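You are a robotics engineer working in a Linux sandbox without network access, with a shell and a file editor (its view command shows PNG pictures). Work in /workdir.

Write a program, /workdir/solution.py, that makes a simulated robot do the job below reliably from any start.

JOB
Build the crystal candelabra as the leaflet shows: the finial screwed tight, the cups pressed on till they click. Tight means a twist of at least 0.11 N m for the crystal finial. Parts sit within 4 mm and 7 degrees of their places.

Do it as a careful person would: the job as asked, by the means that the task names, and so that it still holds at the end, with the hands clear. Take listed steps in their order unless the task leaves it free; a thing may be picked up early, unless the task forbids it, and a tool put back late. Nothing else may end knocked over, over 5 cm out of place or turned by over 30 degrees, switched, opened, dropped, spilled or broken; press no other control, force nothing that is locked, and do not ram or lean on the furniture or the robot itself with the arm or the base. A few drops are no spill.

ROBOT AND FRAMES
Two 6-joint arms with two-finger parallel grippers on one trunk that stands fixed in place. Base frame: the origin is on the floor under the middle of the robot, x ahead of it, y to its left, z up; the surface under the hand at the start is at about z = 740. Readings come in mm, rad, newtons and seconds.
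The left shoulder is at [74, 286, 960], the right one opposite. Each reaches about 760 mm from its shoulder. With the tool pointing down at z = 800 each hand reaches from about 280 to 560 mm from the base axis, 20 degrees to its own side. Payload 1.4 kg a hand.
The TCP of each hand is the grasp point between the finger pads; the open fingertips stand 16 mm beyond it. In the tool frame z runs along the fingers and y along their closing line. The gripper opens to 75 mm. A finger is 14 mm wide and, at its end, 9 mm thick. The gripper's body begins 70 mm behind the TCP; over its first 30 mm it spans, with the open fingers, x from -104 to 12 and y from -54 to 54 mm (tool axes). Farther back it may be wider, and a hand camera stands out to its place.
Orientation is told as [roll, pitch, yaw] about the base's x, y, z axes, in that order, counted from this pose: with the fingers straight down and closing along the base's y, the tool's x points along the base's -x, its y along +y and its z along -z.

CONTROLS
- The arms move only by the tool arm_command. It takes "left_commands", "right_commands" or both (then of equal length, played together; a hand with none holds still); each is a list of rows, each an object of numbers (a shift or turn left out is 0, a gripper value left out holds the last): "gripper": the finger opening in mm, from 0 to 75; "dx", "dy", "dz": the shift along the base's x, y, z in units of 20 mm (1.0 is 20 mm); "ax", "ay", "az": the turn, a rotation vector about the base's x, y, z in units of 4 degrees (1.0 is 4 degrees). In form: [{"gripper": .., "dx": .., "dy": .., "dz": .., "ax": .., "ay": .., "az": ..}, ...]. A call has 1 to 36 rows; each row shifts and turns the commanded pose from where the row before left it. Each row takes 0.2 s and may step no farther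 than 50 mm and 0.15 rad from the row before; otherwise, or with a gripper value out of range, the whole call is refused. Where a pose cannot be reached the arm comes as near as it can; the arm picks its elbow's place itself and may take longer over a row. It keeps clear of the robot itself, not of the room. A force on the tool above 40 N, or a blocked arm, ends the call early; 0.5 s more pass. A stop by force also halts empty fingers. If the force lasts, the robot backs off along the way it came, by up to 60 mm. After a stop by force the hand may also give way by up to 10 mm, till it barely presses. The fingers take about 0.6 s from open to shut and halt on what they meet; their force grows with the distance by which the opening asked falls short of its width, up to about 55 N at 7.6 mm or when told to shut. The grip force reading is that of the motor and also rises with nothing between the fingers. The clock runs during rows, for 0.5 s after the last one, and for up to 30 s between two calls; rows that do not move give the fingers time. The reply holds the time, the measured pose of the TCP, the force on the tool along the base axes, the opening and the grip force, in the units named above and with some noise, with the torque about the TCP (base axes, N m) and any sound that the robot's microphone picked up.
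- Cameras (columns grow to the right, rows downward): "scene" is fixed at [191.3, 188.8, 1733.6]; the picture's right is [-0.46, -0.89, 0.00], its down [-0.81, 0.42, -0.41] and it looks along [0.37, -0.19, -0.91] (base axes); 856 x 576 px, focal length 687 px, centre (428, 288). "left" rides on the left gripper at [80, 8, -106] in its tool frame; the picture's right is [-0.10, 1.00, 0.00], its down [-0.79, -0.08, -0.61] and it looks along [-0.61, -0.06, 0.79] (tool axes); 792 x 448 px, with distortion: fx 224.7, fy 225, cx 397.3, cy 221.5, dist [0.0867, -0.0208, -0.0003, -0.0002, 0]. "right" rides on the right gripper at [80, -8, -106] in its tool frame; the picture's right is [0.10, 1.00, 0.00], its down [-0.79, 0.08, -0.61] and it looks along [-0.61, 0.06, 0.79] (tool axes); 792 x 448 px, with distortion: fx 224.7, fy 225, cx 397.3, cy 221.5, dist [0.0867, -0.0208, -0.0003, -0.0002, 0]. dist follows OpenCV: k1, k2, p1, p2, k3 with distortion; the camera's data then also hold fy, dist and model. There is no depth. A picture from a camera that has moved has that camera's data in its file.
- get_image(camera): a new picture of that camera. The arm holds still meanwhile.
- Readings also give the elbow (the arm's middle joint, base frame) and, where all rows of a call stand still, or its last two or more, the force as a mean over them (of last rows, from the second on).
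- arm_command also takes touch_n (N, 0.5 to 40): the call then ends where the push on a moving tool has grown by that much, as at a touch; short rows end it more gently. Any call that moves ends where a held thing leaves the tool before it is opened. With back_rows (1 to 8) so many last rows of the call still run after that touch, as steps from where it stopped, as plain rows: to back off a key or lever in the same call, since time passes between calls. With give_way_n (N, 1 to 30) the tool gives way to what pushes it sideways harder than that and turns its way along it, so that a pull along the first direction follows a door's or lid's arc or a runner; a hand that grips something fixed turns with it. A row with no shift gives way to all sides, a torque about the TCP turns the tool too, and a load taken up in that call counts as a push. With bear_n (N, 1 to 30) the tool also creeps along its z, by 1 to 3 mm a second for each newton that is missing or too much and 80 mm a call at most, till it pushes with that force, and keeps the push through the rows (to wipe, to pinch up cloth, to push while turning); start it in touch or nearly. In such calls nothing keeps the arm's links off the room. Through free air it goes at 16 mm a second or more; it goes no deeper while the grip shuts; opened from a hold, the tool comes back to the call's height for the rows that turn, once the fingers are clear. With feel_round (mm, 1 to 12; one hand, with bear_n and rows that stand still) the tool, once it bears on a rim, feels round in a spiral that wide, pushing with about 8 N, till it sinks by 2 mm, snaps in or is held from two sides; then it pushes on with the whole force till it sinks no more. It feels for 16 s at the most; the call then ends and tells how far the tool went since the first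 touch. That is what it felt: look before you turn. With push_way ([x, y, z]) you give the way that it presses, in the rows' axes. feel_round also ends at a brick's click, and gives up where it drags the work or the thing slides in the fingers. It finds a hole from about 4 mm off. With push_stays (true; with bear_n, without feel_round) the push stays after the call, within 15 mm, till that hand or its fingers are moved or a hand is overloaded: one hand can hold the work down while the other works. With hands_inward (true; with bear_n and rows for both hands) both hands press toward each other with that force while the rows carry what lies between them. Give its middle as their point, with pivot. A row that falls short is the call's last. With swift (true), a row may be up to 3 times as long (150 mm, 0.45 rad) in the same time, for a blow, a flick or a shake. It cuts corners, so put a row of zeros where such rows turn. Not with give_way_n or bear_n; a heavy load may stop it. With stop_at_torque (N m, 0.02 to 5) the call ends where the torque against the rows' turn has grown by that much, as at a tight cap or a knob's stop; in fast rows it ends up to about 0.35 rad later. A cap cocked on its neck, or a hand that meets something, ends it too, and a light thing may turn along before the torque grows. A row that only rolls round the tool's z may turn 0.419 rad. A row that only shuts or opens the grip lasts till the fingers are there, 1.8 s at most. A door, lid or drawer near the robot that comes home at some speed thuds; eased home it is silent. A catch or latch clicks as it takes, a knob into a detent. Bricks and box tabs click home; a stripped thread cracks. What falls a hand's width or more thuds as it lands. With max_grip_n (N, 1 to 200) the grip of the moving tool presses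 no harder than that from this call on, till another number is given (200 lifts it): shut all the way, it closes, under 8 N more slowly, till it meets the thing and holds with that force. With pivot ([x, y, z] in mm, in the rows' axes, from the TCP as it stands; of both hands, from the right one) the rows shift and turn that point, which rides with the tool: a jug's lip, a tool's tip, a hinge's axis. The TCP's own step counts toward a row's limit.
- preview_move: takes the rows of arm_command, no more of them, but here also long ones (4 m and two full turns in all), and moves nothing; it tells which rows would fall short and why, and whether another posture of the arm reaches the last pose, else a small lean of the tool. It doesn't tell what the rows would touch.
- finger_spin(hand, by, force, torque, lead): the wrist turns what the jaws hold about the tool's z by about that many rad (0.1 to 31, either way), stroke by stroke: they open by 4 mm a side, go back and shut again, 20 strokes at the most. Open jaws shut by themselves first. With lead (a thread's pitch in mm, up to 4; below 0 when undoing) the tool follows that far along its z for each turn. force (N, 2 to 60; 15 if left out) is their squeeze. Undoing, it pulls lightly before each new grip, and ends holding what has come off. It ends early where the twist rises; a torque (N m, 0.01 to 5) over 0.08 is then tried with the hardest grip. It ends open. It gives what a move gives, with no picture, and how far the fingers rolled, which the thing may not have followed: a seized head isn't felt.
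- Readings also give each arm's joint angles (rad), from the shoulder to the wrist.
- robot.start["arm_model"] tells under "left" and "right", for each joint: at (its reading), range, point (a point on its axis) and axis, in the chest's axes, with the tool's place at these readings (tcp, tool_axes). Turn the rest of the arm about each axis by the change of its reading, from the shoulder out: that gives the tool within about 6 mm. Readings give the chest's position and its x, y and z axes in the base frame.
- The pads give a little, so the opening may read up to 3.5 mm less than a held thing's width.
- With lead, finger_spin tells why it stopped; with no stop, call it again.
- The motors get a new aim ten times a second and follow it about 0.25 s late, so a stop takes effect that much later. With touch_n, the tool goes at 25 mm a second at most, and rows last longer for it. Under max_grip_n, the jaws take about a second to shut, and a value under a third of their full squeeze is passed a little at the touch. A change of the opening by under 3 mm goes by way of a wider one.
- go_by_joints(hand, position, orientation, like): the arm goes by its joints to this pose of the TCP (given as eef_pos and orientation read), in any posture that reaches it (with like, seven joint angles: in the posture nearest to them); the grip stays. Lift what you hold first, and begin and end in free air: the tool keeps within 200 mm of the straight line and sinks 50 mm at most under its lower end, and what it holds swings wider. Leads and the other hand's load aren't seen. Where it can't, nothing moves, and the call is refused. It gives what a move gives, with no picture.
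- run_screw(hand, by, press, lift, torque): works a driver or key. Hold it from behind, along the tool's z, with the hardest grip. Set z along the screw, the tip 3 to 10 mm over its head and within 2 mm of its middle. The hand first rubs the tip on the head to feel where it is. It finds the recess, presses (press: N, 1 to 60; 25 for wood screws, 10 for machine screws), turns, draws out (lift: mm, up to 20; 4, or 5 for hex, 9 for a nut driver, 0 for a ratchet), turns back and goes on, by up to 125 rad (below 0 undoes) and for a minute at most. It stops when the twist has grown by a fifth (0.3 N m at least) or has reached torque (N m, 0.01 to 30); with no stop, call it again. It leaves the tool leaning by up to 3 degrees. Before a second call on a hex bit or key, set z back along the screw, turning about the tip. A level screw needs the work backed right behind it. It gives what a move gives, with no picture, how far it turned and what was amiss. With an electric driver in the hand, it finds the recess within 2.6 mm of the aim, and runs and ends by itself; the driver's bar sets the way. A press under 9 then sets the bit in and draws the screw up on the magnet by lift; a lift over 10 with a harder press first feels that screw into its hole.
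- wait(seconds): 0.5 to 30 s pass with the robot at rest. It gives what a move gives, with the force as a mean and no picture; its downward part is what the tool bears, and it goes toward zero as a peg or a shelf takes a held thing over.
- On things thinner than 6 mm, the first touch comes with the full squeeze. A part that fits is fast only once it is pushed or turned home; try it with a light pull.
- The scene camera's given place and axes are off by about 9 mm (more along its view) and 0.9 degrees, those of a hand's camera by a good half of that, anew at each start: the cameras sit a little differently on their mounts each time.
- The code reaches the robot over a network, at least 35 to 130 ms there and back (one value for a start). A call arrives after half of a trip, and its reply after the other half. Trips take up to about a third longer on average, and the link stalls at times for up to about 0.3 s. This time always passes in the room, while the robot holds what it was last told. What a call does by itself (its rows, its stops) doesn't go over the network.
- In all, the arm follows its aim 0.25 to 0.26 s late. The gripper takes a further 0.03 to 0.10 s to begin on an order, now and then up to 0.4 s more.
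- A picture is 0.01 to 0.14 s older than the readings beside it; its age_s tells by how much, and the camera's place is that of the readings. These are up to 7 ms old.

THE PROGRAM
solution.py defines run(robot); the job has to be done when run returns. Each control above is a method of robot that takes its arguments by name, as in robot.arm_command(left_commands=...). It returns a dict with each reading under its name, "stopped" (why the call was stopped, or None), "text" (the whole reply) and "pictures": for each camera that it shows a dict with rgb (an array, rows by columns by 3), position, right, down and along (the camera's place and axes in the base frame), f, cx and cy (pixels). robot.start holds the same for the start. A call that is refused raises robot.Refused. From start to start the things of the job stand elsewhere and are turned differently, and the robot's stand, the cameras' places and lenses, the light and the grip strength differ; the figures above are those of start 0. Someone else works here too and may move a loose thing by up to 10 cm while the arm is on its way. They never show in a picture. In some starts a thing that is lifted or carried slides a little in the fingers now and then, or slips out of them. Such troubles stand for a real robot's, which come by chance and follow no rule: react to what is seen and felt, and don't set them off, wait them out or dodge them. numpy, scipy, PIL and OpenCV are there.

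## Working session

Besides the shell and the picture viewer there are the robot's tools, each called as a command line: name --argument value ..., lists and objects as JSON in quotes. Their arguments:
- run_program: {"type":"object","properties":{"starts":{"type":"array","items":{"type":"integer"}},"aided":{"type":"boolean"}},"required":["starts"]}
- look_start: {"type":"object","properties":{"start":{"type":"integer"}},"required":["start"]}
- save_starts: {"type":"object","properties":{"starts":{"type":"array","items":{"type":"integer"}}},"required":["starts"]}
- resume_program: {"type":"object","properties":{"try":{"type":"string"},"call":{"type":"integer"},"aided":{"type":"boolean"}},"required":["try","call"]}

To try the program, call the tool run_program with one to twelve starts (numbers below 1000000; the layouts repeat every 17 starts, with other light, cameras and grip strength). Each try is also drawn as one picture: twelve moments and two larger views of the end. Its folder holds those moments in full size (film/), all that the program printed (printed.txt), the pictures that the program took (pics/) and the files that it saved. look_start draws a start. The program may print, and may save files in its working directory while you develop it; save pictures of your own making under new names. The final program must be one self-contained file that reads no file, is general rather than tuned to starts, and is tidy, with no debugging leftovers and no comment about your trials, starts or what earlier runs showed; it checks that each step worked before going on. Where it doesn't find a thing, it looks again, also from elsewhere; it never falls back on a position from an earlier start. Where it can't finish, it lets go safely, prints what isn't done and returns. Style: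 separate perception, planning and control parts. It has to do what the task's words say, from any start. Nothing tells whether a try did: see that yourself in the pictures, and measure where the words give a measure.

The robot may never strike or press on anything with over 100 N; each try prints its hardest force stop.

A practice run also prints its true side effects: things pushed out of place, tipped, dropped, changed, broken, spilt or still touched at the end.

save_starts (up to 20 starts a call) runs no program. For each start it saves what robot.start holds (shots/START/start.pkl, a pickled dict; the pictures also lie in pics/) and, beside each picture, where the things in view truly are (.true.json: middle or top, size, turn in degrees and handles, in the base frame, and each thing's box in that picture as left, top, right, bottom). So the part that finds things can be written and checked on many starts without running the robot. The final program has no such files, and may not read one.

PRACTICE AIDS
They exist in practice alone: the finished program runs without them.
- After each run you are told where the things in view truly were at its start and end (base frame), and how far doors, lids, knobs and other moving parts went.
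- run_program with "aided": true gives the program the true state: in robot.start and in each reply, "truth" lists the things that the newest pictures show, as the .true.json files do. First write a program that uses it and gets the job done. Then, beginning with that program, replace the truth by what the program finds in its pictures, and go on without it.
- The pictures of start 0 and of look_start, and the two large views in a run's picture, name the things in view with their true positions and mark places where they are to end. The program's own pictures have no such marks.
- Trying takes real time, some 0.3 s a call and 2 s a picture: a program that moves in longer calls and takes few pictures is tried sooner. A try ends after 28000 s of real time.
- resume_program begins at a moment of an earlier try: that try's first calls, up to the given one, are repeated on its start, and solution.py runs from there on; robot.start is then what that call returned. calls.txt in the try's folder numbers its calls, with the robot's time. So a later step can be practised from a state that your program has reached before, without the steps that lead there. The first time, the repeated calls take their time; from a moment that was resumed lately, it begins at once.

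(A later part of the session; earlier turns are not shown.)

```bash
cd /workdir && ls && wc -l src/*.py && cat plan.py devhook.py devrun.py build.py
```

```text
D.json
F.json
__pycache__
app.py
ba.py
build.py
devhook.py
devkit.py
devrun.py
dv.py
exp1.py
exp2.py
explib.py
fba.py
kin.py
pics
plan.py
poses.pkl
runs
shots
solution.py
src
start0
t1.py
t10.py
t11.py
t2.py
t3.py
t4.py
t5.py
t6.py
t7.py
t8.py
t9.py
tmp
tools.py
  294 src/10_geometry.py
  139 src/20_kit.py
  276 src/30_fit.py
  141 src/35_find.py
  139 src/38_scene.py
   89 src/40_arm_model.py
  321 src/50_plan.py
  200 src/60_control.py
  333 src/70_job.py
 1932 total
from devhook import *
def go(robot): app.run(robot)
import os,pickle,time,json,traceback,glob,sys
import numpy as np, cv2
import app
from app import *
np.set_printoptions(precision=1,suppress=True,linewidth=200)
U=np.r_[1,1,1,DEG,DEG,DEG]
S=dict(pics={},calls=0,truth=None,looks=0,b=None,t0=time.time())
LOG=None
def log(*a):
    print(*a,file=LOG,flush=True)
def say(*a):
    print(*a); log('##',*a)
app.print=say
S['aim']={}
_play=Arm.play
def play(self,aims,*a,**k):
    S['aim'][self.side]=aims[-1]; return _play(self,aims,*a,**k)
Arm.play=play
class Spy:
    def __init__(s,r): s.r=r; s.start=r.start; s.Refused=r.Refused; S['truth']=r.start.get('truth')
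    def __getattr__(s,name):
        f=getattr(s.r,name)
        def call(**k):
            rep=f(**k); S['calls']+=1
            if rep.get('truth'): S['truth']=rep['truth']
            if name!='get_image':
                for h in('left','right'):
                    if h+'_commands' in k or k.get('hand')==h or name=='wait':
                        rows=k.get(h+'_commands',[]); d=np.array([[r.get(x,0) for x in('dx','dy','dz','ax','ay','az')] for r in rows]).reshape(-1,6).sum(0)*np.repeat([20,4],3)
                        arm=[a for a in S['b'].arms if a.side==h][0] if S['b'] else None
                        rd=pose(rep[h+'_eef_pos'],Rotation.from_euler('xyz',rep[h+'_orientation']).as_matrix()@FINGERS_DOWN)
                        log(f"{S['calls']} t{rep['t']} {h[0]} n{len(rows)} d{d} at{rd[:3,3]} lag{difference(rd,S['aim'].get(h,rd))/U} F{rep[h+'_contact_force']} T{rep[h+'_ft_torque']} w{rep[h+'_width']} g{rep[h+'_grip_force']}",{a:b for a,b in k.items() if 'commands' not in a} or '',rep['stopped'] or '',[l for l in rep['text'].split('\n') if not l.startswith(('t:','left_','right_','chest')) and 'joints allow' not in l] or '')
                S.setdefault('replies',[]).append((S['calls'],k,{a:b for a,b in rep.items() if a!='pictures'}))
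            return rep
        return call
def paint(o,k=2):
    im=cv2.resize(o.view.rgb.astype(np.uint8),None,fx=k,fy=k,interpolation=cv2.INTER_CUBIC)
    pts,e,w=o.misfit(.6)
    for (u,v),ww in zip(o.view.project(pts),w): cv2.circle(im,(int((u+.5)*k*8-4),int((v+.5)*k*8-4)),7,(0,255,0) if ww>.4 else (255,60,60),-1,cv2.LINE_AA,3)
    return im[::-1,::-1]
KEY={'foot':'foot','crown':'crown'}
def true_err(body,foot):
    T=S['truth']
    if not T or foot is None: return ''
    f=[t for t in T if 'foot' in t['name']]; c=[t for t in T if body.name in t['name']]
    if not f or not c: return ''
    mine=place(body.world,UP*body.kind.height/2)-place(foot.world,UP*90)
    t=min(c,key=lambda t:np.linalg.norm(np.subtract(t['centre'],f[0]['centre'])-mine))
    return f"err{mine-np.subtract(t['centre'],f[0]['centre'])} true{t['centre']} tilt{t['tilt']} yaw{t['yaw']}"
def dump(obj,path):
    b=S['b']; r=b.link.robot; rd=b.link.readings; b.link.robot=None; b.link.readings={k:v for k,v in rd.items() if k!='pictures'}
    class P(pickle.Pickler):
        def persistent_id(s,o):
            if isinstance(o,Kind): return [k for k,v in vars(app).items() if v is o][0]
            if isinstance(o,(Lathe,Hull)):
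                for k,v in vars(app).items():
                    if isinstance(v,Kind) and any(o is x for x in v.solids): return (k,[o is x for x in v.solids].index(True))
    with open(path,'wb') as f: P(f).dump(obj)
    b.link.robot=r; b.link.readings=rd
def load(path):
    class Q(pickle.Unpickler):
        def persistent_load(s,p):
            if isinstance(p,str): return getattr(app,p)
            L=getattr(app,p[0]).solids; return L[min(p[1],len(L)-1)]
    obj=Q(open(path,'rb')).load()
    b=obj[0] if isinstance(obj,tuple) else obj
    for t in b.scene.things: t.solids=list(t.kind.solids)
    return obj
_look=Scene.look; _pic=Link.picture
def picture(self,c):
    p=_pic(self,c); S['pics'][c]=dict(p); return p
def look(self,arms,loose=None,*a,**k):
    S['looks']+=1; n=S['looks']; S['pics']={}; pred=[x.gripper.world for x in arms]; before={b:b.local.copy() for b in loose or {}}; t=time.process_time()
    dump((S['b'],arms,loose,a,k,S['truth']),f'looks/{n:03d}.pkl')
    out=_look(self,arms,loose,*a,**k); t=time.process_time()-t
    for c,p in S['pics'].items(): p['rgb']=cv2.imencode('.png',p['rgb'],[cv2.IMWRITE_PNG_COMPRESSION,1])[1]
    pickle.dump((S['pics'],S['truth']),open(f'looks/{n:03d}.pics','wb'))
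    cv2.imwrite(f'looks/{n:03d}.jpg',np.vstack([paint(o) for o in out])[...,::-1],[cv2.IMWRITE_JPEG_QUALITY,88])
    log(f"  LOOK {n} cpu{t:.1f}",*[f"{x.side[0]} q{o.misfit(.6)[2].mean():.2f}/{len(o.points)} d{difference(x.gripper.world,p)/U}" for x,o,p in zip(arms,out,pred)])
    foot=(self.of_kind(FOOT)+[None])[0]
    low=[f"{t.name.split()[-1]}@{t.position[0]:.0f},{t.position[1]:.0f}:{mean_support(out,t):.2f}/{sum(o.support(t)[1] for o in out)}" for t in self.things if verdict(out,t)<1 and sum(o.support(t)[1] for o in out)>=16]
    if low: log('     LOW',*low)
    for b in loose or {}:
        par=b.parent.world if b.parent else np.eye(4)
        log(f"     {b.name}",*[f"{o.support(b)[0]:.2f}/{o.support(b)[1]}" for o in out],f"moved{difference(b.world,par@before[b])/U} +-{b.doubt/U} at{b.position} lean{lean_of(b.world)/DEG:.1f}",true_err(b,foot) if b is not foot else [ (t['centre'],t['yaw'],t['tilt']) for t in S['truth'] or [] if 'foot' in t['name']])
    return out
def checkpoint(name):
    dump(S['b'],f"state_{S['calls']}_{name}.pkl"); say('checkpoint',name,'call',S['calls'],'t',S['b'].link.readings['t'],'real',round(time.time()-S['t0']))
def resume(robot,run,call):
    f=glob.glob(f'/workdir/runs/{run:03d}_*/state_{call}_*.pkl')[0]; b=load(f); b.link.robot=robot; S['calls']=call; S['b']=b
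    if 'left_eef_pos' in robot.start: b.link.readings=robot.start
    b.link.heard=[]
    for a in b.arms:
        d=a.deviation
        if 'flanks' not in d.__dict__:
            import scipy.linalg
            d.flanks=np.zeros(3); d.state=np.r_[d.BACKLASH,d.state]; d.covariance=scipy.linalg.block_diag(np.diag(d.LASTING[:3]**2),d.covariance)
    return b
def main(robot):
    global LOG
    LOG=open('dev.log','w'); os.makedirs('looks',exist_ok=True); Scene.look=look; Link.picture=picture; S['t0']=time.time()
    g={}; exec(open('/workdir/plan.py').read(),g)
    try: g['go'](Spy(robot))
    except Exception: say(traceback.format_exc())
    finally:
        pickle.dump(S.get('replies',[]),open('replies.pkl','wb'))
        if S['b']: checkpoint('end')

def wrap(cls,name,pre=None,post=None):
    f=getattr(cls,name)
    def g(self,*a,**k):
        if pre: pre(self,*a,**k)
        r=f(self,*a,**k)
        if post: post(self,r,*a,**k)
        return r
    setattr(cls,name,g)
def _init(self,r,*a): S['b']=self
wrap(Builder,'__init__',post=_init)
def _fill(self,r,seat):
    dump(self,f"state_{S['calls']}_{seat.kind.name.split()[-1]}.pkl"); st=self.stance
    say(seat.kind.name.split()[-1],st.arm.side[0],f"tilt{st.tilt/DEG:.0f} c{S['calls']} t{self.link.readings['t']:.0f} r{time.time()-S['t0']:.0f} in{S.get('in')}")
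wrap(Builder,'fill',post=_fill); wrap(Builder,'tighten',post=_fill)
wrap(Builder,'prepare',post=lambda self,r:checkpoint('stock'))
def _e0(self,arm,part,seat): S['in']=S['calls']; log('## enter')
def _e1(self,r,arm,part,seat): S['in']=S['calls']-S['in']; log('## entered',part.position-seat.point(seat.depth))
wrap(Builder,'enter',_e0,_e1)
wrap(Builder,'recover',pre=lambda self,seat:checkpoint('trouble'))
wrap(Builder,'pick',pre=lambda self,arm,part:log('## pick',part.name,part.position,np.degrees([self.stance.tilt,self.stance.pick_yaw,self.stance.seat_yaw])))
wrap(Builder,'crown_twist',post=lambda self,r,*a:log('## twist',r/DEG))
wrap(Scene,'follow',pre=lambda self,v,t:S.update(was=t.position.copy()),post=lambda self,r,v,t:(say if r and np.linalg.norm(S['was']-t.position)>8 else log)('follow',t.name,S['was'],r,t.position))
import sys,os,pickle,time,json,traceback,glob
sys.path.insert(0,'/workdir')
import numpy as np
import app, devhook
def run(robot):
    devhook.main(robot)
import glob,sys
src=''.join(open(f).read().rstrip('\n')+'\n\n\n' for f in sorted(glob.glob('/workdir/src/*.py'))).rstrip('\n')+'\n'
open('/workdir/app.py','w').write(src)
if 'final' in sys.argv: open('/workdir/solution.py','w').write(src)
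elif 'dev' in sys.argv: open('/workdir/solution.py','w').write(open('/workdir/devrun.py').read())
```

```bash
cd /workdir && cat src/70_job.py
```

```text
class Wrench:
    """A hand that turns the finial clockwise on its seat, in strokes from one yaw to another."""

    OPENING = FINIAL.width + 14

    def __init__(self, arm, seat, tilt, low, high):
        self.arm, self.seat, self.tilt, self.low, self.high = arm, seat, tilt, low, high
        self.height = 5.5

    @property
    def yaw(self):
        held = inverse(self.seat.frame()) @ self.arm.gripper.world @ pose(rotation=tool_axes(0, self.tilt).T)
        middle = (self.low + self.high) / 2
        return middle + wrapped(yaw_of(held) - middle)

    def pose(self, yaw):
        return self.seat.frame(self.height) @ grip_on(FINIAL, yaw, self.tilt)

    def _sweep(self, end, **options):
        yaws = np.linspace(self.yaw, end, int(abs(end - self.yaw) / 0.135) + 2)[1:]
        self.arm.move([self.pose(yaw) for yaw in yaws], 43, **options)

    def regrip(self, squeeze):
        self.arm.set_grip(self.OPENING)
        self._sweep(self.high)
        self.arm.set_grip(0, max_grip_n=squeeze)
        if abs(self.arm.width - FINIAL.width) > 5:
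            raise Trouble(f'the fingers closed to {self.arm.width} mm on the finial')

    def run_down(self):
        """Makes one stroke. Returns whether the finial began to resist."""
        if self.yaw - self.low < 20 * DEG or self.arm.width > FINIAL.width + 5:
            self.regrip(25)
        self.height = max(1.0, self.height - THREAD_PITCH * (self.yaw - self.low) / (2 * np.pi))
        options = {'stop_at_torque': 0.13} if self.height < 1.1 else {'push': 2.0 * (self.height > 5)}
        try:
            self._sweep(self.low, **options)
        except Resistance:
            return True
        return False

    def turn(self, angle, squeeze):
        if self.yaw - angle < self.low:
            self.regrip(squeeze)
        aim = self.arm.aim
        axis = self.seat.point() + aim[:3, 3] - self.arm.gripper.position
        self.arm.play(between(aim, turned(aim, -UP * angle, axis), 20))


# ========================================================================== the job


class Builder:
    """Takes the leaflet's steps one by one, checks each, and tries again what did not work."""

    TRIES = 7

    def __init__(self, robot):
        self.link = Link(robot)
        self.arms = [Arm(self.link, side) for side in ('left', 'right')]
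        self.scene = Scene(self.link, self.arms)
        self.seats, self.foot, self.crown = [], None, None
        self.stance, self.wrench, self.tight = None, None, False

    def other(self, arm):
        return self.arms[arm is self.arms[0]]

    def held_by(self, arm):
        return next((thing for thing in self.scene.things if thing.parent is arm.gripper), None)

    def build(self):
        self.prepare()
        while seat := next_seat(self.seats):
            self.persist(self.fill, seat)
            if seat.kind is FINIAL:
                self.persist(self.tighten, seat)

    def persist(self, step, seat):
        for tries_left in reversed(range(self.TRIES)):
            try:
                return step(seat)
            except Trouble as trouble:
                if not tries_left:
                    raise
                print(f'Trying again: {trouble}.')
                self.recover(seat)

    # ------------------------------------------------------------------ getting about

    def travel(self, arm, goal, grip=None, ask_way=True):
        """Moves the hand through free air, once the other one has made way if need be."""
        if grip is None and np.abs(difference(goal, arm.gripper.world) / freedom(9, 2, 2)).max() < 1:
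            return
        try:
            way = Space(self.scene, arm, None if grip is None else max(grip, arm.width)).route(goal)
        except Trouble:
            if not ask_way:
                raise
            self.travel(self.other(arm), park_pose(self.other(arm)), ask_way=False)
            return self.travel(arm, goal, grip, False)
        part = self.held_by(arm)
        arm.move(way, 26 if part else 40, grip, -part.kind.weight if part else 0, corners=True)

    def prepare(self):
        """Calibrates the cameras, and finds the mat and the kit."""
        scene, pictures = self.scene, self.link.readings['pictures']
        views = [View(pictures[arm.side], arm.gripper.camera) for arm in self.arms]
        for arm, view in zip(self.arms, views):
            if calibrate_mount(arm.gripper, [view]) < 0.5:
                raise Trouble(f'the {arm.side} fingers are not made out')
        if not scene.find_mat(views):
            raise Trouble('the mat is not found')
        self.search()
        self.foot, self.crown = scene.of_kind(FOOT)[0], scene.of_kind(CROWN)[0]
        self.seats = lay_out(self.foot, self.crown)

    def search(self):
        """Looks over the mat from one place after another, until nothing is missing."""
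        for tour in range(3):
            views = []
            for arm in self.arms:
                for hand in lookouts(self.scene, arm, tour):
                    self.travel(arm, hand, None if self.held_by(arm) else 20)
                    views.append(self.scene.snapshot(arm))
            self.scene.take_stock(views)
            if not self.scene.missing():
                return
        raise Trouble('not found: ' + ', '.join(kind.name for kind in self.scene.missing()))

    def observe(self, part, slip, arms=None):
        """Looks how the part lies in the hand or on its seat, and how the candelabra stands."""
        loose = {self.foot: freedom(1, 0.25, lift=0),
                 part: freedom(slip, 0.3 * slip, slip if part.kind.yaw_period else 0)}
        if self.foot in self.crown.lineage() and part is not self.crown:
            loose[self.crown] = freedom(0.4, 0.4, 2)
        guesses = {part: slips_of(part)} if isinstance(part.parent, Gripper) else None
        outlines = self.scene.look(arms or self.arms, loose, guesses=guesses)
        if verdict(outlines, self.foot) < 0:
            raise Trouble('the foot is not where it was')
        return verdict(outlines, part)

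    # ------------------------------------------------------------------ one part

    def fill(self, seat):
        if seat.part:
            return
        part = self.fetch(seat)
        arm = self.stance.arm
        self.align(arm, part, seat)
        if seat.kind is CUP:
            self.press(arm, part, seat)
        else:
            self.enter(arm, part, seat)
        if seat.kind is FINIAL:
            return self.assign(part, seat)
        if seat.kind is not CUP:
            self.slide(arm, part, seat)
        self.let_go(arm, part, seat)

    def fetch(self, seat):
        """Takes a part for the seat, unless a hand holds one, and carries it over the seat."""
        part = self.stance and self.held_by(self.stance.arm)
        if not part:
            taken = [seat.part for seat in self.seats]
            part = min((thing for thing in self.scene.of_kind(seat.kind) if thing not in taken),
                       key=lambda thing: np.linalg.norm(thing.position[:2]))
            self.stance = choose_stance(self.scene, part, seat)
            self.travel(self.stance.arm, pick_poses(part, self.stance.pick_yaw, self.stance.tilt)[0],
                        part.kind.width + 20)
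        stance, arm = self.stance, self.stance.arm
        poses = seat_poses(seat, stance.seat_yaw, stance.tilt)
        points = np.array([seat.point(seat.depth + height) + 8 * heading(angle)
                           for height in np.linspace(-10, 25, 8) for angle in range(6)])
        self.watch(arm, [poses[0], *poses[-2:], arm.gripper.world], part.kind.width + 12, points)
        if not self.held_by(arm):
            self.pick(arm, part)
        self.travel(arm, carrying(poses[0], part, seat.frame(seat.depth + HOVER)))
        return part

    def watch(self, worker, poses, opening, points):
        """Sends the other hand to where its camera sees the points."""
        watcher = self.other(worker)
        hand = choose_watch_pose(self.scene, watcher, worker, poses, opening, points)
        self.travel(watcher, hand, FULL_OPENING if watcher.width < 70 else None)

    def pick(self, arm, part):
        kind, stance, expected = part.kind, self.stance, part.position
        self.travel(arm, pick_poses(part, stance.pick_yaw, stance.tilt)[0])
        outlines = self.scene.look([arm], {part: freedom(4, 0, 3 if kind.yaw_period else 0, lift=0)}, (16, 8, 3))
        if verdict(outlines, part) < 1:
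            self.scene.forget(part)
            raise Trouble(f'the {part.name} is not seen where it was')
        if np.linalg.norm(part.position - expected) > 12:
            raise Trouble(f'the {part.name} has been moved')
        grip = pick_poses(part, stance.pick_yaw, stance.tilt)[-1]
        arm.move([raised(grip, 35), raised(grip, 6)], 14)
        arm.steer(arm.gripper, grip[:3, 3], 1.8, 1.8)
        arm.set_grip(0, max_grip_n=kind.squeeze)
        if abs(arm.width - kind.width) > 5:
            raise Trouble(f'the fingers closed to {arm.width} mm on the {part.name}')
        part.rest_on(arm.gripper)
        part.local[1, 3] = 0
        arm.move([raised(arm.gripper.world, kind.sunk + 25)], 10, push=-kind.weight)
        if self.observe(part, 2.5) < 0:
            raise Trouble(f'the {part.name} is not seen in the hand')

    def align(self, arm, part, seat):
        """Brings the part that the hand holds to just over where it enters its seat."""
        if self.observe(part, 2.5) < 1:
            raise Trouble(f'the {part.name} is not seen in the hand')
        arm.move([carrying(arm.gripper.world, part, seat.frame(seat.depth + 13))], 8, push=-part.kind.weight)
        arm.steer(part, seat.point(seat.depth + 7), 2, 2.5)
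        if self.observe(part, 1) < 1:
            raise Trouble(f'the {part.name} is not seen in the hand')

    def enter(self, arm, part, seat):
        """Lowers the part into the mouth of its seat. On the rim, it feels round with a light touch."""
        arm.steer(part, seat.point(seat.depth + 3), 0.6, 2.2)
        offsets = [np.zeros(3)] * 8 + [(1.4 + 0.08 * k) * heading(0.55 * k) for k in range(20)]
        for k, offset in enumerate(offsets):
            sideways = (seat.point(seat.depth) + offset - part.position) * (1, 1, 0)
            arm.inch(part, sideways - 3 * UP * (k < 6), boldness=0.5)
            if seat.height_of(part) < seat.depth - 3.5:
                return
        raise Trouble(f'the {part.name} does not enter')

    def slide(self, arm, part, seat):
        """Lowers the part that has entered its seat as far as the hand can go along."""
        low, height = seat.release(self.stance.tilt), seat.height_of(part)
        for goal in np.linspace(height, low, int(np.ceil((height - low) / 32)) + 1)[1:]:
            arm.move([carrying(arm.gripper.world, part, seat.frame(goal))], 7, push=-part.kind.weight)
            if seat.height_of(part) > goal + 9:
                break

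    def press(self, arm, part, seat):
        """Presses a cup on its pin, harder and harder until it has clicked."""
        self.link.heard = []
        self.enter(arm, part, seat)
        rest = arm.aim
        for push in (3, 6, 9, 12):
            arm.play(between(arm.aim, stepped(rest, arm.spring(push)), 8))
            clicked = self.link.hears('snap') or self.link.hears('click')
            if clicked and push > 5:
                break
        arm.play(between(arm.aim, rest, 14))
        if not clicked:
            raise Trouble('the cup does not click')

    def assign(self, part, seat):
        part.rest_on(seat.bearer, seat.local @ upright(0, 0, 0, yaw_of(inverse(seat.frame()) @ part.world)))
        seat.part = part

    def let_go(self, arm, part, seat):
        arm.set_grip(part.kind.width + 12)
        self.assign(part, seat)
        arm.move([drawn_back(arm.gripper.world, 45)], 16)
        if self.observe(part, 1.5) < 1:
            seat.part = None
            self.scene.forget(part)
            raise Trouble(f'the {part.name} is not seen in its place')

    # ------------------------------------------------------------------ the finial

    def tighten(self, seat):
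        """Turns the finial down stroke by stroke, until the whole candelabra turns along.

        The felt holds the foot with about twice the twist that the finial needs.
        """
        arm, tilt = self.stance.arm, self.stance.tilt
        space = Space(self.scene, arm, Wrench.OPENING, [seat.part], other_arm=False)
        wrench = Wrench(arm, seat, tilt, *stroke_range(space, seat, tilt))
        poses = [wrench.pose(yaw) for yaw in np.linspace(wrench.low, wrench.high, 5)]
        self.watch(arm, poses, Wrench.OPENING, place(self.crown.world, CROWN.skin[::40]))
        for _ in range(45):
            if wrench.run_down() and self.cinch(wrench):
                self.let_go(arm, seat.part, seat)
                self.tight = True
                return
        raise Trouble('the finial does not get tight')

    def crown_twist(self, watcher, widely):
        """Looks how far the crown is turned against the mat."""
        guesses = [self.crown.local @ upright(0, 0, 0, yaw * DEG) for yaw in range(-10, -90, -10)]
        loose = {self.foot: freedom(1.5, 0.25, lift=0), self.crown: freedom(0.3, 0.3, 4)}
        self.scene.look([watcher], loose, guesses={self.crown: guesses} if widely else None)
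        return yaw_of(self.crown.local)

    def cinch(self, wrench):
        """Turns on gently until the crown has gone along and its arms lie along the mat."""
        watcher = self.other(wrench.arm)
        first = self.crown_twist(watcher, True)
        wrench.regrip(40)
        step, spent = 12 * DEG, 0.0
        while spent < 75 * DEG:
            wrench.turn(step, 40)
            twist = self.crown_twist(watcher, step > 8 * DEG)
            if abs(wrapped(twist - first, np.pi / 2)) < 2.5 * DEG:
                step, spent = 3.5 * DEG, spent + step
            elif abs(wrapped(twist, np.pi / 2)) < 5 * DEG:
                return True
            else:
                step, spent = min(twist % (np.pi / 2), 40 * DEG), spent + 5 * DEG
        return False

    # ------------------------------------------------------------------ when a step has failed

    def recover(self, seat):
        """Gets the working hand clear, and finds whatever has gone astray."""
        arm = self.stance and self.stance.arm
        part = arm and self.held_by(arm)
        if part and abs(arm.width - part.kind.width) < 6 and 'left the tool' not in self.link.readings['text']:
            near = np.linalg.norm(unplace(seat.frame(), part.position)[:2]) < 15
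            rise = seat.depth + HOVER - seat.height_of(part) if near else 0
            if rise > 0:
                arm.move([raised(arm.gripper.world, rise)], 8, push=-part.kind.weight)
        elif arm:
            if part:
                self.scene.forget(part)
            arm.set_grip(max(arm.width, seat.kind.width + 12))
            if Space(self.scene, arm).clearance(arm.gripper.world) < 15 or arm.gripper.position[2] < self.scene.level + 50:
                arm.move([drawn_back(arm.gripper.world, 45)], 16)
        if self.scene.missing():
            self.search()


def run(robot):
    builder = Builder(robot)
    try:
        builder.build()
    except Trouble as trouble:
        print(f'Giving up: {trouble}.')
    for arm in builder.arms:
        builder.travel(arm, park_pose(arm))
```

```bash
cd /workdir && cat src/10_geometry.py src/20_kit.py
```

```text
"""Builds the crystal candelabra: ball, spacer, barrel, crown, finial, drops, cups, candles.

Perception fits the outlines of the kit's shapes to the pictures of the two hand cameras.
That locates the cameras, the parts and whatever a hand holds in one common frame.
Planning picks the hand poses, and control moves the arms there and feels the parts home.
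Lengths are in mm, angles in rad unless a name says otherwise, forces in N.
"""
import cv2
import numpy as np
from scipy.optimize import least_squares
from scipy.spatial import ConvexHull
from scipy.spatial.transform import Rotation

# ======================================================================== geometry

UP = np.array([0.0, 0.0, 1.0])
FINGERS_DOWN = np.diag([-1.0, 1.0, -1.0])
DEG = np.pi / 180


def unit(v):
    v = np.asarray(v, float)
    return v / np.maximum(np.linalg.norm(v, axis=-1, keepdims=True), 1e-12)


def turn(rotvec):
    return cv2.Rodrigues(np.asarray(rotvec, float))[0]


def rotvec_of(rotation):
    return cv2.Rodrigues(np.ascontiguousarray(rotation))[0].ravel()


def pose(position=(0, 0, 0), rotation=None):
    result = np.eye(4)
    result[:3, 3] = position
    if rotation is not None:
        result[:3, :3] = rotation
    return result


def upright(x, y, z, yaw=0.0):
    return pose((x, y, z), turn(UP * yaw))


def inverse(frame):
    return pose(-frame[:3, 3] @ frame[:3, :3], frame[:3, :3].T)


def place(frame, points):
    return np.asarray(points, float) @ frame[:3, :3].T + frame[:3, 3]


def unplace(frame, points):
    return (np.asarray(points, float) - frame[:3, 3]) @ frame[:3, :3]


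def shifted(frame, shift):
    return pose(frame[:3, 3] + shift, frame[:3, :3])


def turned(frame, rotvec, about=None):
    about = frame[:3, 3] if about is None else about
    rotation = turn(rotvec)
    return pose(about + rotation @ (frame[:3, 3] - about), rotation @ frame[:3, :3])


def difference(a, b):
    """Shift and rotation vector that take pose b to pose a."""
    return np.r_[a[:3, 3] - b[:3, 3], rotvec_of(a[:3, :3] @ b[:3, :3].T)]


def stepped(frame, step):
    return shifted(turned(frame, step[3:]), step[:3])


def swing(a, b):
    """The shortest rotation vector from direction a to direction b."""
    axis = np.cross(unit(a), unit(b))
    if np.linalg.norm(axis) < 1e-9 and np.dot(a, b) < 0:
        return np.pi * unit(np.cross(a, (0.6, 0.48, 0.64)))
    return unit(axis) * np.arctan2(np.linalg.norm(axis), unit(a) @ unit(b))


def yaw_of(frame):
    return np.arctan2(frame[1, 0], frame[0, 0])


def lean_of(frame):
    return np.arccos(np.clip(frame[2, 2], -1, 1))


def wrapped(angle, period=2 * np.pi):
    return (angle + period / 2) % period - period / 2


def heading(angle):
    return np.array([np.cos(angle), np.sin(angle), 0.0])


def spread(start, end, spacing):
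    """Fractions along a line at about that spacing, and the points there."""
    count = int(np.clip(np.linalg.norm(end - start) / spacing, 1, 120))
    share = (np.arange(count) + 0.5) / count
    return start + share[:, None] * (end - start)


class Lathe:
    """A solid of revolution. Its profile (radius, height) runs from below round the outside."""

    def __init__(self, profile, colour=None, slack=0.15, creases=(), at=(0, 0, 0), axis=UP,
                 hollow=False):
        self.profile = np.array(profile, float)
        self.colour, self.slack, self.hollow = colour, slack, hollow
        self.crease = np.isin(np.arange(1, len(profile) - 1), creases)
        self.frame = pose(at, turn(swing(UP, axis)))
        self.run = np.diff(self.profile, axis=0)
        self.normal = unit(self.run[:, ::-1] * (1, -1))
        low, high = self.profile[:, 1].min(), self.profile[:, 1].max()
        self.centre = place(self.frame, (0, 0, (low + high) / 2))
        self.radius = np.hypot(self.profile[:, 0].max(), (high - low) / 2)

    def outline(self, eye, spacing):
        """Points of the visible edges, their tangents, and outward directions (0 at creases)."""
        eye = unplace(self.frame, eye)
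        r, z = self.profile.T
        count = int(np.clip(2 * np.pi * r.max() / spacing, 8, 140))
        angle = (np.arange(count) + 0.5) * 2 * np.pi / count
        radial = np.c_[np.cos(angle), np.sin(angle), np.zeros(count)]
        nr, nz = self.normal.T
        level = nr * r[:-1] - nz * (eye[2] - z[:-1])
        facing = nr[:, None] * (radial @ eye) > level[:, None]
        convex = self.run[:-1, 0] * self.run[1:, 1] > self.run[:-1, 1] * self.run[1:, 0]
        rim = (facing[:-1] != facing[1:]) & convex[:, None]
        crease = facing[:-1] & facing[1:] & self.crease[:, None]
        thinned = np.arange(count) % np.maximum(1, r.max() // np.maximum(r[1:-1], 1))[:, None] == 0
        i, k = np.nonzero((rim | crease) & thinned)
        mean = self.normal[i] + self.normal[i + 1]
        points = [radial[k] * r[i + 1, None] + UP * z[i + 1, None]]
        tangents = [np.cross(UP, radial[k])]
        outward = [(radial[k] * mean[:, :1] + UP * mean[:, 1:]) * rim[i, k, None]]
        away, bearing = np.hypot(eye[0], eye[1]), np.arctan2(eye[1], eye[0])
        for i in np.nonzero((np.abs(level) < nr * away) & (self.run[:, 1] > 0.6 * spacing))[0]:
            for side in (-1, 1):
                out = heading(bearing + side * np.arccos(level[i] / (nr[i] * away)))
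                start, end = out * r[i] + UP * z[i], out * r[i + 1] + UP * z[i + 1]
                points.append(spread(start, end, spacing))
                tangents.append(np.tile(unit(end - start), (len(points[-1]), 1)))
                outward.append(np.tile(out, (len(points[-1]), 1)))
        rotation = self.frame[:3, :3].T
        return (place(self.frame, np.vstack(points)), np.vstack(tangents) @ rotation,
                np.vstack(outward) @ rotation)

    def hides(self, eye, points, grow):
        """Which sight lines from the eye to the points pass through the solid."""
        eye = unplace(self.frame, eye)
        ray = unplace(self.frame, points) - eye
        wall = self.run[:, 1] > 0.3
        r, z = self.profile[:-1][wall].T[:, :, None]
        dr, dz = self.run[wall].T[:, :, None]
        rise = np.where(np.abs(ray[:, 2]) < 1e-6, 1e-6, ray[:, 2])
        inset = min(grow, 0) * np.minimum(dz, 1) / 2
        a, b = (z - inset - eye[2]) / rise, (z + dz + inset - eye[2]) / rise
        first, last = np.maximum(np.minimum(a, b), 0), np.minimum(np.maximum(a, b), 1)
        slope = dr / dz
        r0 = r + slope * (eye[2] - z) + grow * np.hypot(1, slope)
        r1 = slope * rise
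        square = ray[:, 0] ** 2 + ray[:, 1] ** 2 - r1 ** 2
        linear = ray[:, :2] @ eye[:2] - r0 * r1
        nearest = np.clip(-linear / np.maximum(square, 1e-9), first, last)
        inside = np.zeros(first.shape, bool)
        for t in (first, last, nearest):
            inside |= (np.hypot(eye[0] + t * ray[:, 0], eye[1] + t * ray[:, 1]) < r0 + t * r1)
        return (inside & (first < last)).any(axis=0)

    def skin(self, count=10):
        """Points spread over the surface."""
        ring = np.array([heading(2 * np.pi * k / count) for k in range(count)])
        steps = np.vstack([self.profile] + [spread(a, b, 8.0) for a, b in
                                            zip(self.profile, self.profile[1:])])
        ring = ring[:1] * 0 if self.profile[:, 0].max() < 3.5 else ring
        points = steps[:, None, :1] * ring + steps[:, None, 1:] * UP
        return place(self.frame, points.reshape(-1, 3))


class Hull:
    """A convex solid. Edges lists the pairs of corners to look for; all rims if left out."""

    hollow = False

    def __init__(self, corners, colour=None, slack=0.15, edges=None):
        self.corners = np.array(corners, float)
        self.colour, self.slack = colour, slack
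        hull = ConvexHull(self.corners)
        self.planes = hull.equations
        self.edges = [(*np.delete(face, k), i, j)
                      for i, face in enumerate(hull.simplices)
                      for k, j in enumerate(hull.neighbors[i])
                      if i < j and self.planes[i, :3] @ self.planes[j, :3] < 0.9999]
        self.lines = {tuple(sorted(np.delete(face, k))) for face in hull.simplices for k in range(3)}
        if edges is not None:
            wanted = [set(edge) for edge in edges]
            self.edges = [edge for edge in self.edges if set(edge[:2]) in wanted]
        self.centre = self.corners.mean(axis=0)
        self.radius = np.linalg.norm(self.corners - self.centre, axis=1).max()

    def outline(self, eye, spacing):
        facing = self.planes @ np.r_[eye, 1] > 0
        points, tangents, outward = ([np.zeros((0, 3))] for _ in range(3))
        for a, b, i, j in self.edges:
            if facing[i] != facing[j]:
                start, end = self.corners[a], self.corners[b]
                points.append(spread(start, end, spacing))
                tangents.append(np.tile(unit(end - start), (len(points[-1]), 1)))
                mean = self.planes[i, :3] + self.planes[j, :3]
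                outward.append(np.tile(mean, (len(points[-1]), 1)))
        return np.vstack(points), np.vstack(tangents), np.vstack(outward)

    def hides(self, eye, points, grow):
        gap = (self.planes @ np.r_[eye, 1] - grow)[:, None]
        closing = self.planes[:, :3] @ (eye - points).T
        t = gap / np.where(np.abs(closing) < 1e-9, 1e-9, closing)
        entry = np.where(closing >= 0, t, 0).max(axis=0)
        return np.maximum(entry, 0) < np.minimum(np.where(closing < 0, t, 1).min(axis=0), 1)

    def skin(self):
        lines = [spread(self.corners[a], self.corners[b], 14.0) for a, b in self.lines]
        return np.vstack([self.corners] + lines)

    def distance(self, points):
        """A lower bound of the points' distance from the solid, negative inside it."""
        return (points @ self.planes[:, :3].T + self.planes[:, 3]).max(axis=1)


class Wire:
    """A run of edges through the points, which hides nothing. Outward points off the thing."""

    hollow = True

    def __init__(self, points, outward, colour=None, slack=0.1):
        self.points, self.outward = np.array(points, float), outward
        self.colour, self.slack = colour, slack
        self.centre = self.points.mean(axis=0)

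    def outline(self, eye, spacing):
        runs = [(spread(a, b, spacing), unit(b - a)) for a, b in zip(self.points, self.points[1:])]
        points = np.vstack([points for points, _ in runs])
        tangents = np.vstack([np.tile(tangent, (len(points), 1)) for points, tangent in runs])
        return points, tangents, np.tile(self.outward, (len(points), 1))


def block(x, y, z, colour=None, slack=0.15, edges=None):
    return Hull([(a, b, c) for c in z for b in y for a in x], colour, slack, edges)


def prism(radius, low, high):
    return Hull([heading(k * np.pi / 6) * radius * 1.035 + UP * z for k in range(12)
                 for z in (low, high)])


def tube(start, end, radius, colour=None, slack=0.3):
    run = np.subtract(end, start)
    return Lathe([(radius, 0), (radius, np.linalg.norm(run))], colour, slack, at=start, axis=run)


class Body:
    """A rigid thing made of solids. Its pose is kept relative to the body that bears it."""

    def __init__(self, name, solids=(), world=None, parent=None, kind=None):
        self.name, self.solids, self.parent, self.kind = name, list(solids), parent, kind
        self.doubt = np.zeros(6)
        self.world = np.eye(4) if world is None else world

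    @property
    def world(self):
        return self.local if self.parent is None else self.parent.world @ self.local

    @world.setter
    def world(self, frame):
        self.local = frame if self.parent is None else inverse(self.parent.world) @ frame

    @property
    def position(self):
        return self.world[:3, 3]

    def rest_on(self, parent, local=None):
        world = self.world
        self.parent = parent
        self.world = world if local is None else parent.world @ local

    def lineage(self):
        return [self] + (self.parent.lineage() if self.parent else [])


# ========================================================== the kit and the grippers


class Kind:
    """A kind of part: its shape, standing on the origin, and how a hand holds it.

    The fingers close on its axis at grip_height, grip_depth beyond the TCP. Its width there is
    width. In the kit it stands shelf above the mat and sunk deep in the rack.
    """

    def __init__(self, name, solids, count=1, width=0.0, grip_height=0.0, grip_depth=4.0,
                 squeeze=40.0, shelf=0.0, sunk=0.0, yaw_period=None, weight=0.0):
        self.name, self.solids, self.count, self.width = name, solids, count, width
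        self.grip_height, self.grip_depth, self.squeeze = grip_height, grip_depth, squeeze
        self.shelf, self.sunk, self.yaw_period, self.weight = shelf, sunk, yaw_period, weight
        self.skin = np.vstack([solid.skin() for solid in solids])
        self.radius = np.linalg.norm(self.skin[:, :2], axis=1).max()
        self.height = self.skin[:, 2].max()
        self.envelope = [prism(self.radius, 0, self.height)]

    def body(self, world):
        return Body(self.name, self.solids, world, kind=self)


PAN_RADIUS, PAN_HEIGHT, PIN_HEIGHT = 85.0, 26.4, 32.7
RING_RADIUS, RING_HEIGHT = 62.0, 31.0
COLLAR_HEIGHT, ROD_HEIGHT, SOCKET_DEPTH = 34.5, 180.0, 20.0
THREAD_PITCH = 1.0
MAT_SIZE = np.array([295.7, 696.0])
TABLE_HEIGHT = 745.0


def crown_solids():
    solids = [Lathe([(0, 0), (12.6, 0), (12.6, 43.5), (0, 43.5)], 'gold')]
    arm = [(10, 16), (37.8, 4.6), (58.8, 4.1), (77.9, 8.9), (87.7, 22.7)]
    branch = [(10, 11.9), (29.9, 16.3), (51.5, 28.2)]
    for quarter in range(4):
        out, between = heading(quarter * np.pi / 2), heading((quarter + 0.5) * np.pi / 2)
        solids += [
            Lathe([(0, 24.9), (17.4, 24.9), (17.4, PAN_HEIGHT), (0, PAN_HEIGHT)], 'gold',
                  at=out * PAN_RADIUS),
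            Lathe([(2.8, PAN_HEIGHT), (2.8, PIN_HEIGHT), (0, PIN_HEIGHT)], slack=0.3,
                  at=out * PAN_RADIUS),
            Lathe([(0, 25.1), (10.2, 25.1), (10.2, RING_HEIGHT), (0, RING_HEIGHT)], 'gold',
                  at=between * RING_RADIUS)]
        for way, line, radius in ((out, arm, 3.4), (between, branch, 2.2)):
            points = [way * r + UP * z for r, z in line]
            solids += [tube(a, b, radius, 'gold') for a, b in zip(points, points[1:])]
    return solids


MAT_CORNERS = np.array([(1, -1, 0), (1, 1, 0), (-1, 1, 0), (-1, -1, 0)]) * np.r_[MAT_SIZE / 2, 0]
MAT = [Wire([a, b], unit(a + b), 'felt', 0.2) for a, b in zip(MAT_CORNERS, np.roll(MAT_CORNERS, 1, 0))]
RACK = Kind('rack', [
    block((-15.8, 15.8), (-106, 106), (60.1, 69.9), 'wood'),
    block((-15.8, 96.3), (-106, 106), (0, 8.3), 'wood'),
    block((-15.8, 15.8), (-106, -96.8), (8.3, 60.1), 'wood'),
    block((-15.8, 15.8), (96.8, 106), (8.3, 60.1), 'wood'),
    block((52.8, 96.3), (-106, 106), (8.3, 31.5), 'wood')], yaw_period=2 * np.pi)
FOOT = Kind('foot', [
    Lathe([(0, 0), (60, 0), (60, 13.7), (56.5, 16.2), (52.7, 18.5), (16.9, 24.9),
           (11.7, COLLAR_HEIGHT), (0, COLLAR_HEIGHT)], 'gold'),
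    Lathe([(2.9, COLLAR_HEIGHT), (2.9, 168), (2.7, 168), (2.7, 178), (1.6, ROD_HEIGHT),
           (0, ROD_HEIGHT)])])
BALL = Kind('crystal ball bead', [
    Lathe([(0, 0), (10.7, 0), (19.6, 10.3), (19.6, 23.7), (10.7, 34), (0, 34)], 'pale', 0.5)],
    width=39, grip_height=17, squeeze=25)
SPACER = Kind('rhinestone spacer', [
    Lathe([(0, 0), (14.1, 0), (14.1, 13), (5, 13), (0, 13)], 'pale', 0.3, creases=(2, 3))],
    width=28.5, grip_height=10, grip_depth=11, squeeze=25)
BARREL = Kind('pink barrel bead', [
    Lathe([(0, 0), (9.7, 0), (14.1, 12.4), (14.1, 31.6), (9.7, 44), (0, 44)], 'pink', 0.3)],
    width=28, grip_height=22, squeeze=25)
CROWN = Kind('crown', crown_solids(), width=25, grip_height=37, grip_depth=7, yaw_period=np.pi / 2,
             weight=1.8)
FINIAL = Kind('crystal finial', [
    Lathe([(0, 0), (10.7, 0), (8.8, 16.8)], 'gold'),
    Lathe([(8.8, 16.8), (14.6, 20), (14.6, 32), (8.4, 39), (0, 39)], 'pale', 0.6)],
    width=29.5, grip_height=26)
DROP = Kind('pink crystal drop', [
    Lathe([(0, 0), (4.5, 17.2), (3.2, 58.1)], 'pink', 0.3),
    Lathe([(0, 58.1), (9.1, 58.1), (9.1, 69.5), (4.5, 74), (0, 74)], 'pale', 0.3)],
    count=4, width=18, grip_height=68, grip_depth=11, shelf=12, sunk=58)
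CUP = Kind('candle cup', [
    Lathe([(0, 0), (10.8, 0), (14.5, 11.3), (14.5, 32), (12.1, 32), (0, 32)], 'pale', 0.25,
          creases=(3, 4))], count=4, width=29, grip_height=21)
CANDLE = Kind('white taper candle', [
    Lathe([(0, 0), (10.6, 0), (10.6, 101.9), (4.8, 110), (0, 110)], 'pale')],
    count=4, width=21, grip_height=58, shelf=8, sunk=24)
BEADS = (BALL, SPACER, BARREL)
LEAFLET_ORDER = BEADS + (CROWN, FINIAL, DROP, CUP, CANDLE)

FULL_OPENING = 75.0


class Gripper(Body):
    """A hand with its fingers and its camera. Its frame is the tool frame."""

    def __init__(self, side, world, camera_world):
        super().__init__(side, [block((-104, 14), (-54, 54), (-100, -62), slack=None),
                                block((-80, -8), (-36, 36), (-290, -100), slack=None),
                                block((-8, 58), (-16, 16), (-130, -110), slack=None)], world)
        self.camera = Body('camera', [block((-22, 22), (-16, 16), (-32, 3), slack=None)],
                           camera_world, self)
        self.fingers = [Body('finger', self._finger(sign), parent=self) for sign in (1, -1)]
        self.rail = Body('rail', [Wire([(2.1, y if side == 'right' else -y, -71.2) for y in (2, 20)],
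                                       UP, 'dark')], world, self)
        self.open_to(FULL_OPENING)

    @staticmethod
    def _finger(sign):
        mirror = np.array([1, sign, 1])
        corners = [(x, y, z) for x, thick, z in ((7, 7, 16), (-8, 7, 14), (7, 25, -50), (7, 25, -70),
                                                 (-82, 25, -70)) for y in (0, thick)]
        edges = (([(5.5, 3, 14.8), (5.8, 7.4, -11), (6.4, 22.2, -48.1)], (0, 1, 0)),
                 ([(-7, -0.1, 13.2), (-17.3, -0.1, 2), (-36.2, 1.1, -19.4)], (0, -1, 0)),
                 ([(5.6, 0.2, 15.8), (5.6, 2.6, 15.8)], (0, 0, 1)))
        return [Hull(corners * mirror, slack=None)] + [
            Wire(points * mirror, outward * mirror, 'dark') for points, outward in edges]

    def open_to(self, width):
        for finger, sign in zip(self.fingers, (1, -1)):
            finger.local = pose((0, sign * width / 2, 0))

    @property
    def pieces(self):
        return [self, self.camera] + self.fingers

    def shells(self, width):
        """The hand's hulls, each with its pose in the tool frame. The camera's comes first."""
        return ([(self.camera.local, self.camera.solids[0])]
                + [(np.eye(4), hull) for hull in self.solids]
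                + [(pose((0, sign * width / 2, 0)), finger.solids[0])
                   for finger, sign in zip(self.fingers, (1, -1))])

    def skin(self, width):
        return np.vstack([place(frame, hull.skin()) for frame, hull in self.shells(width)])
```

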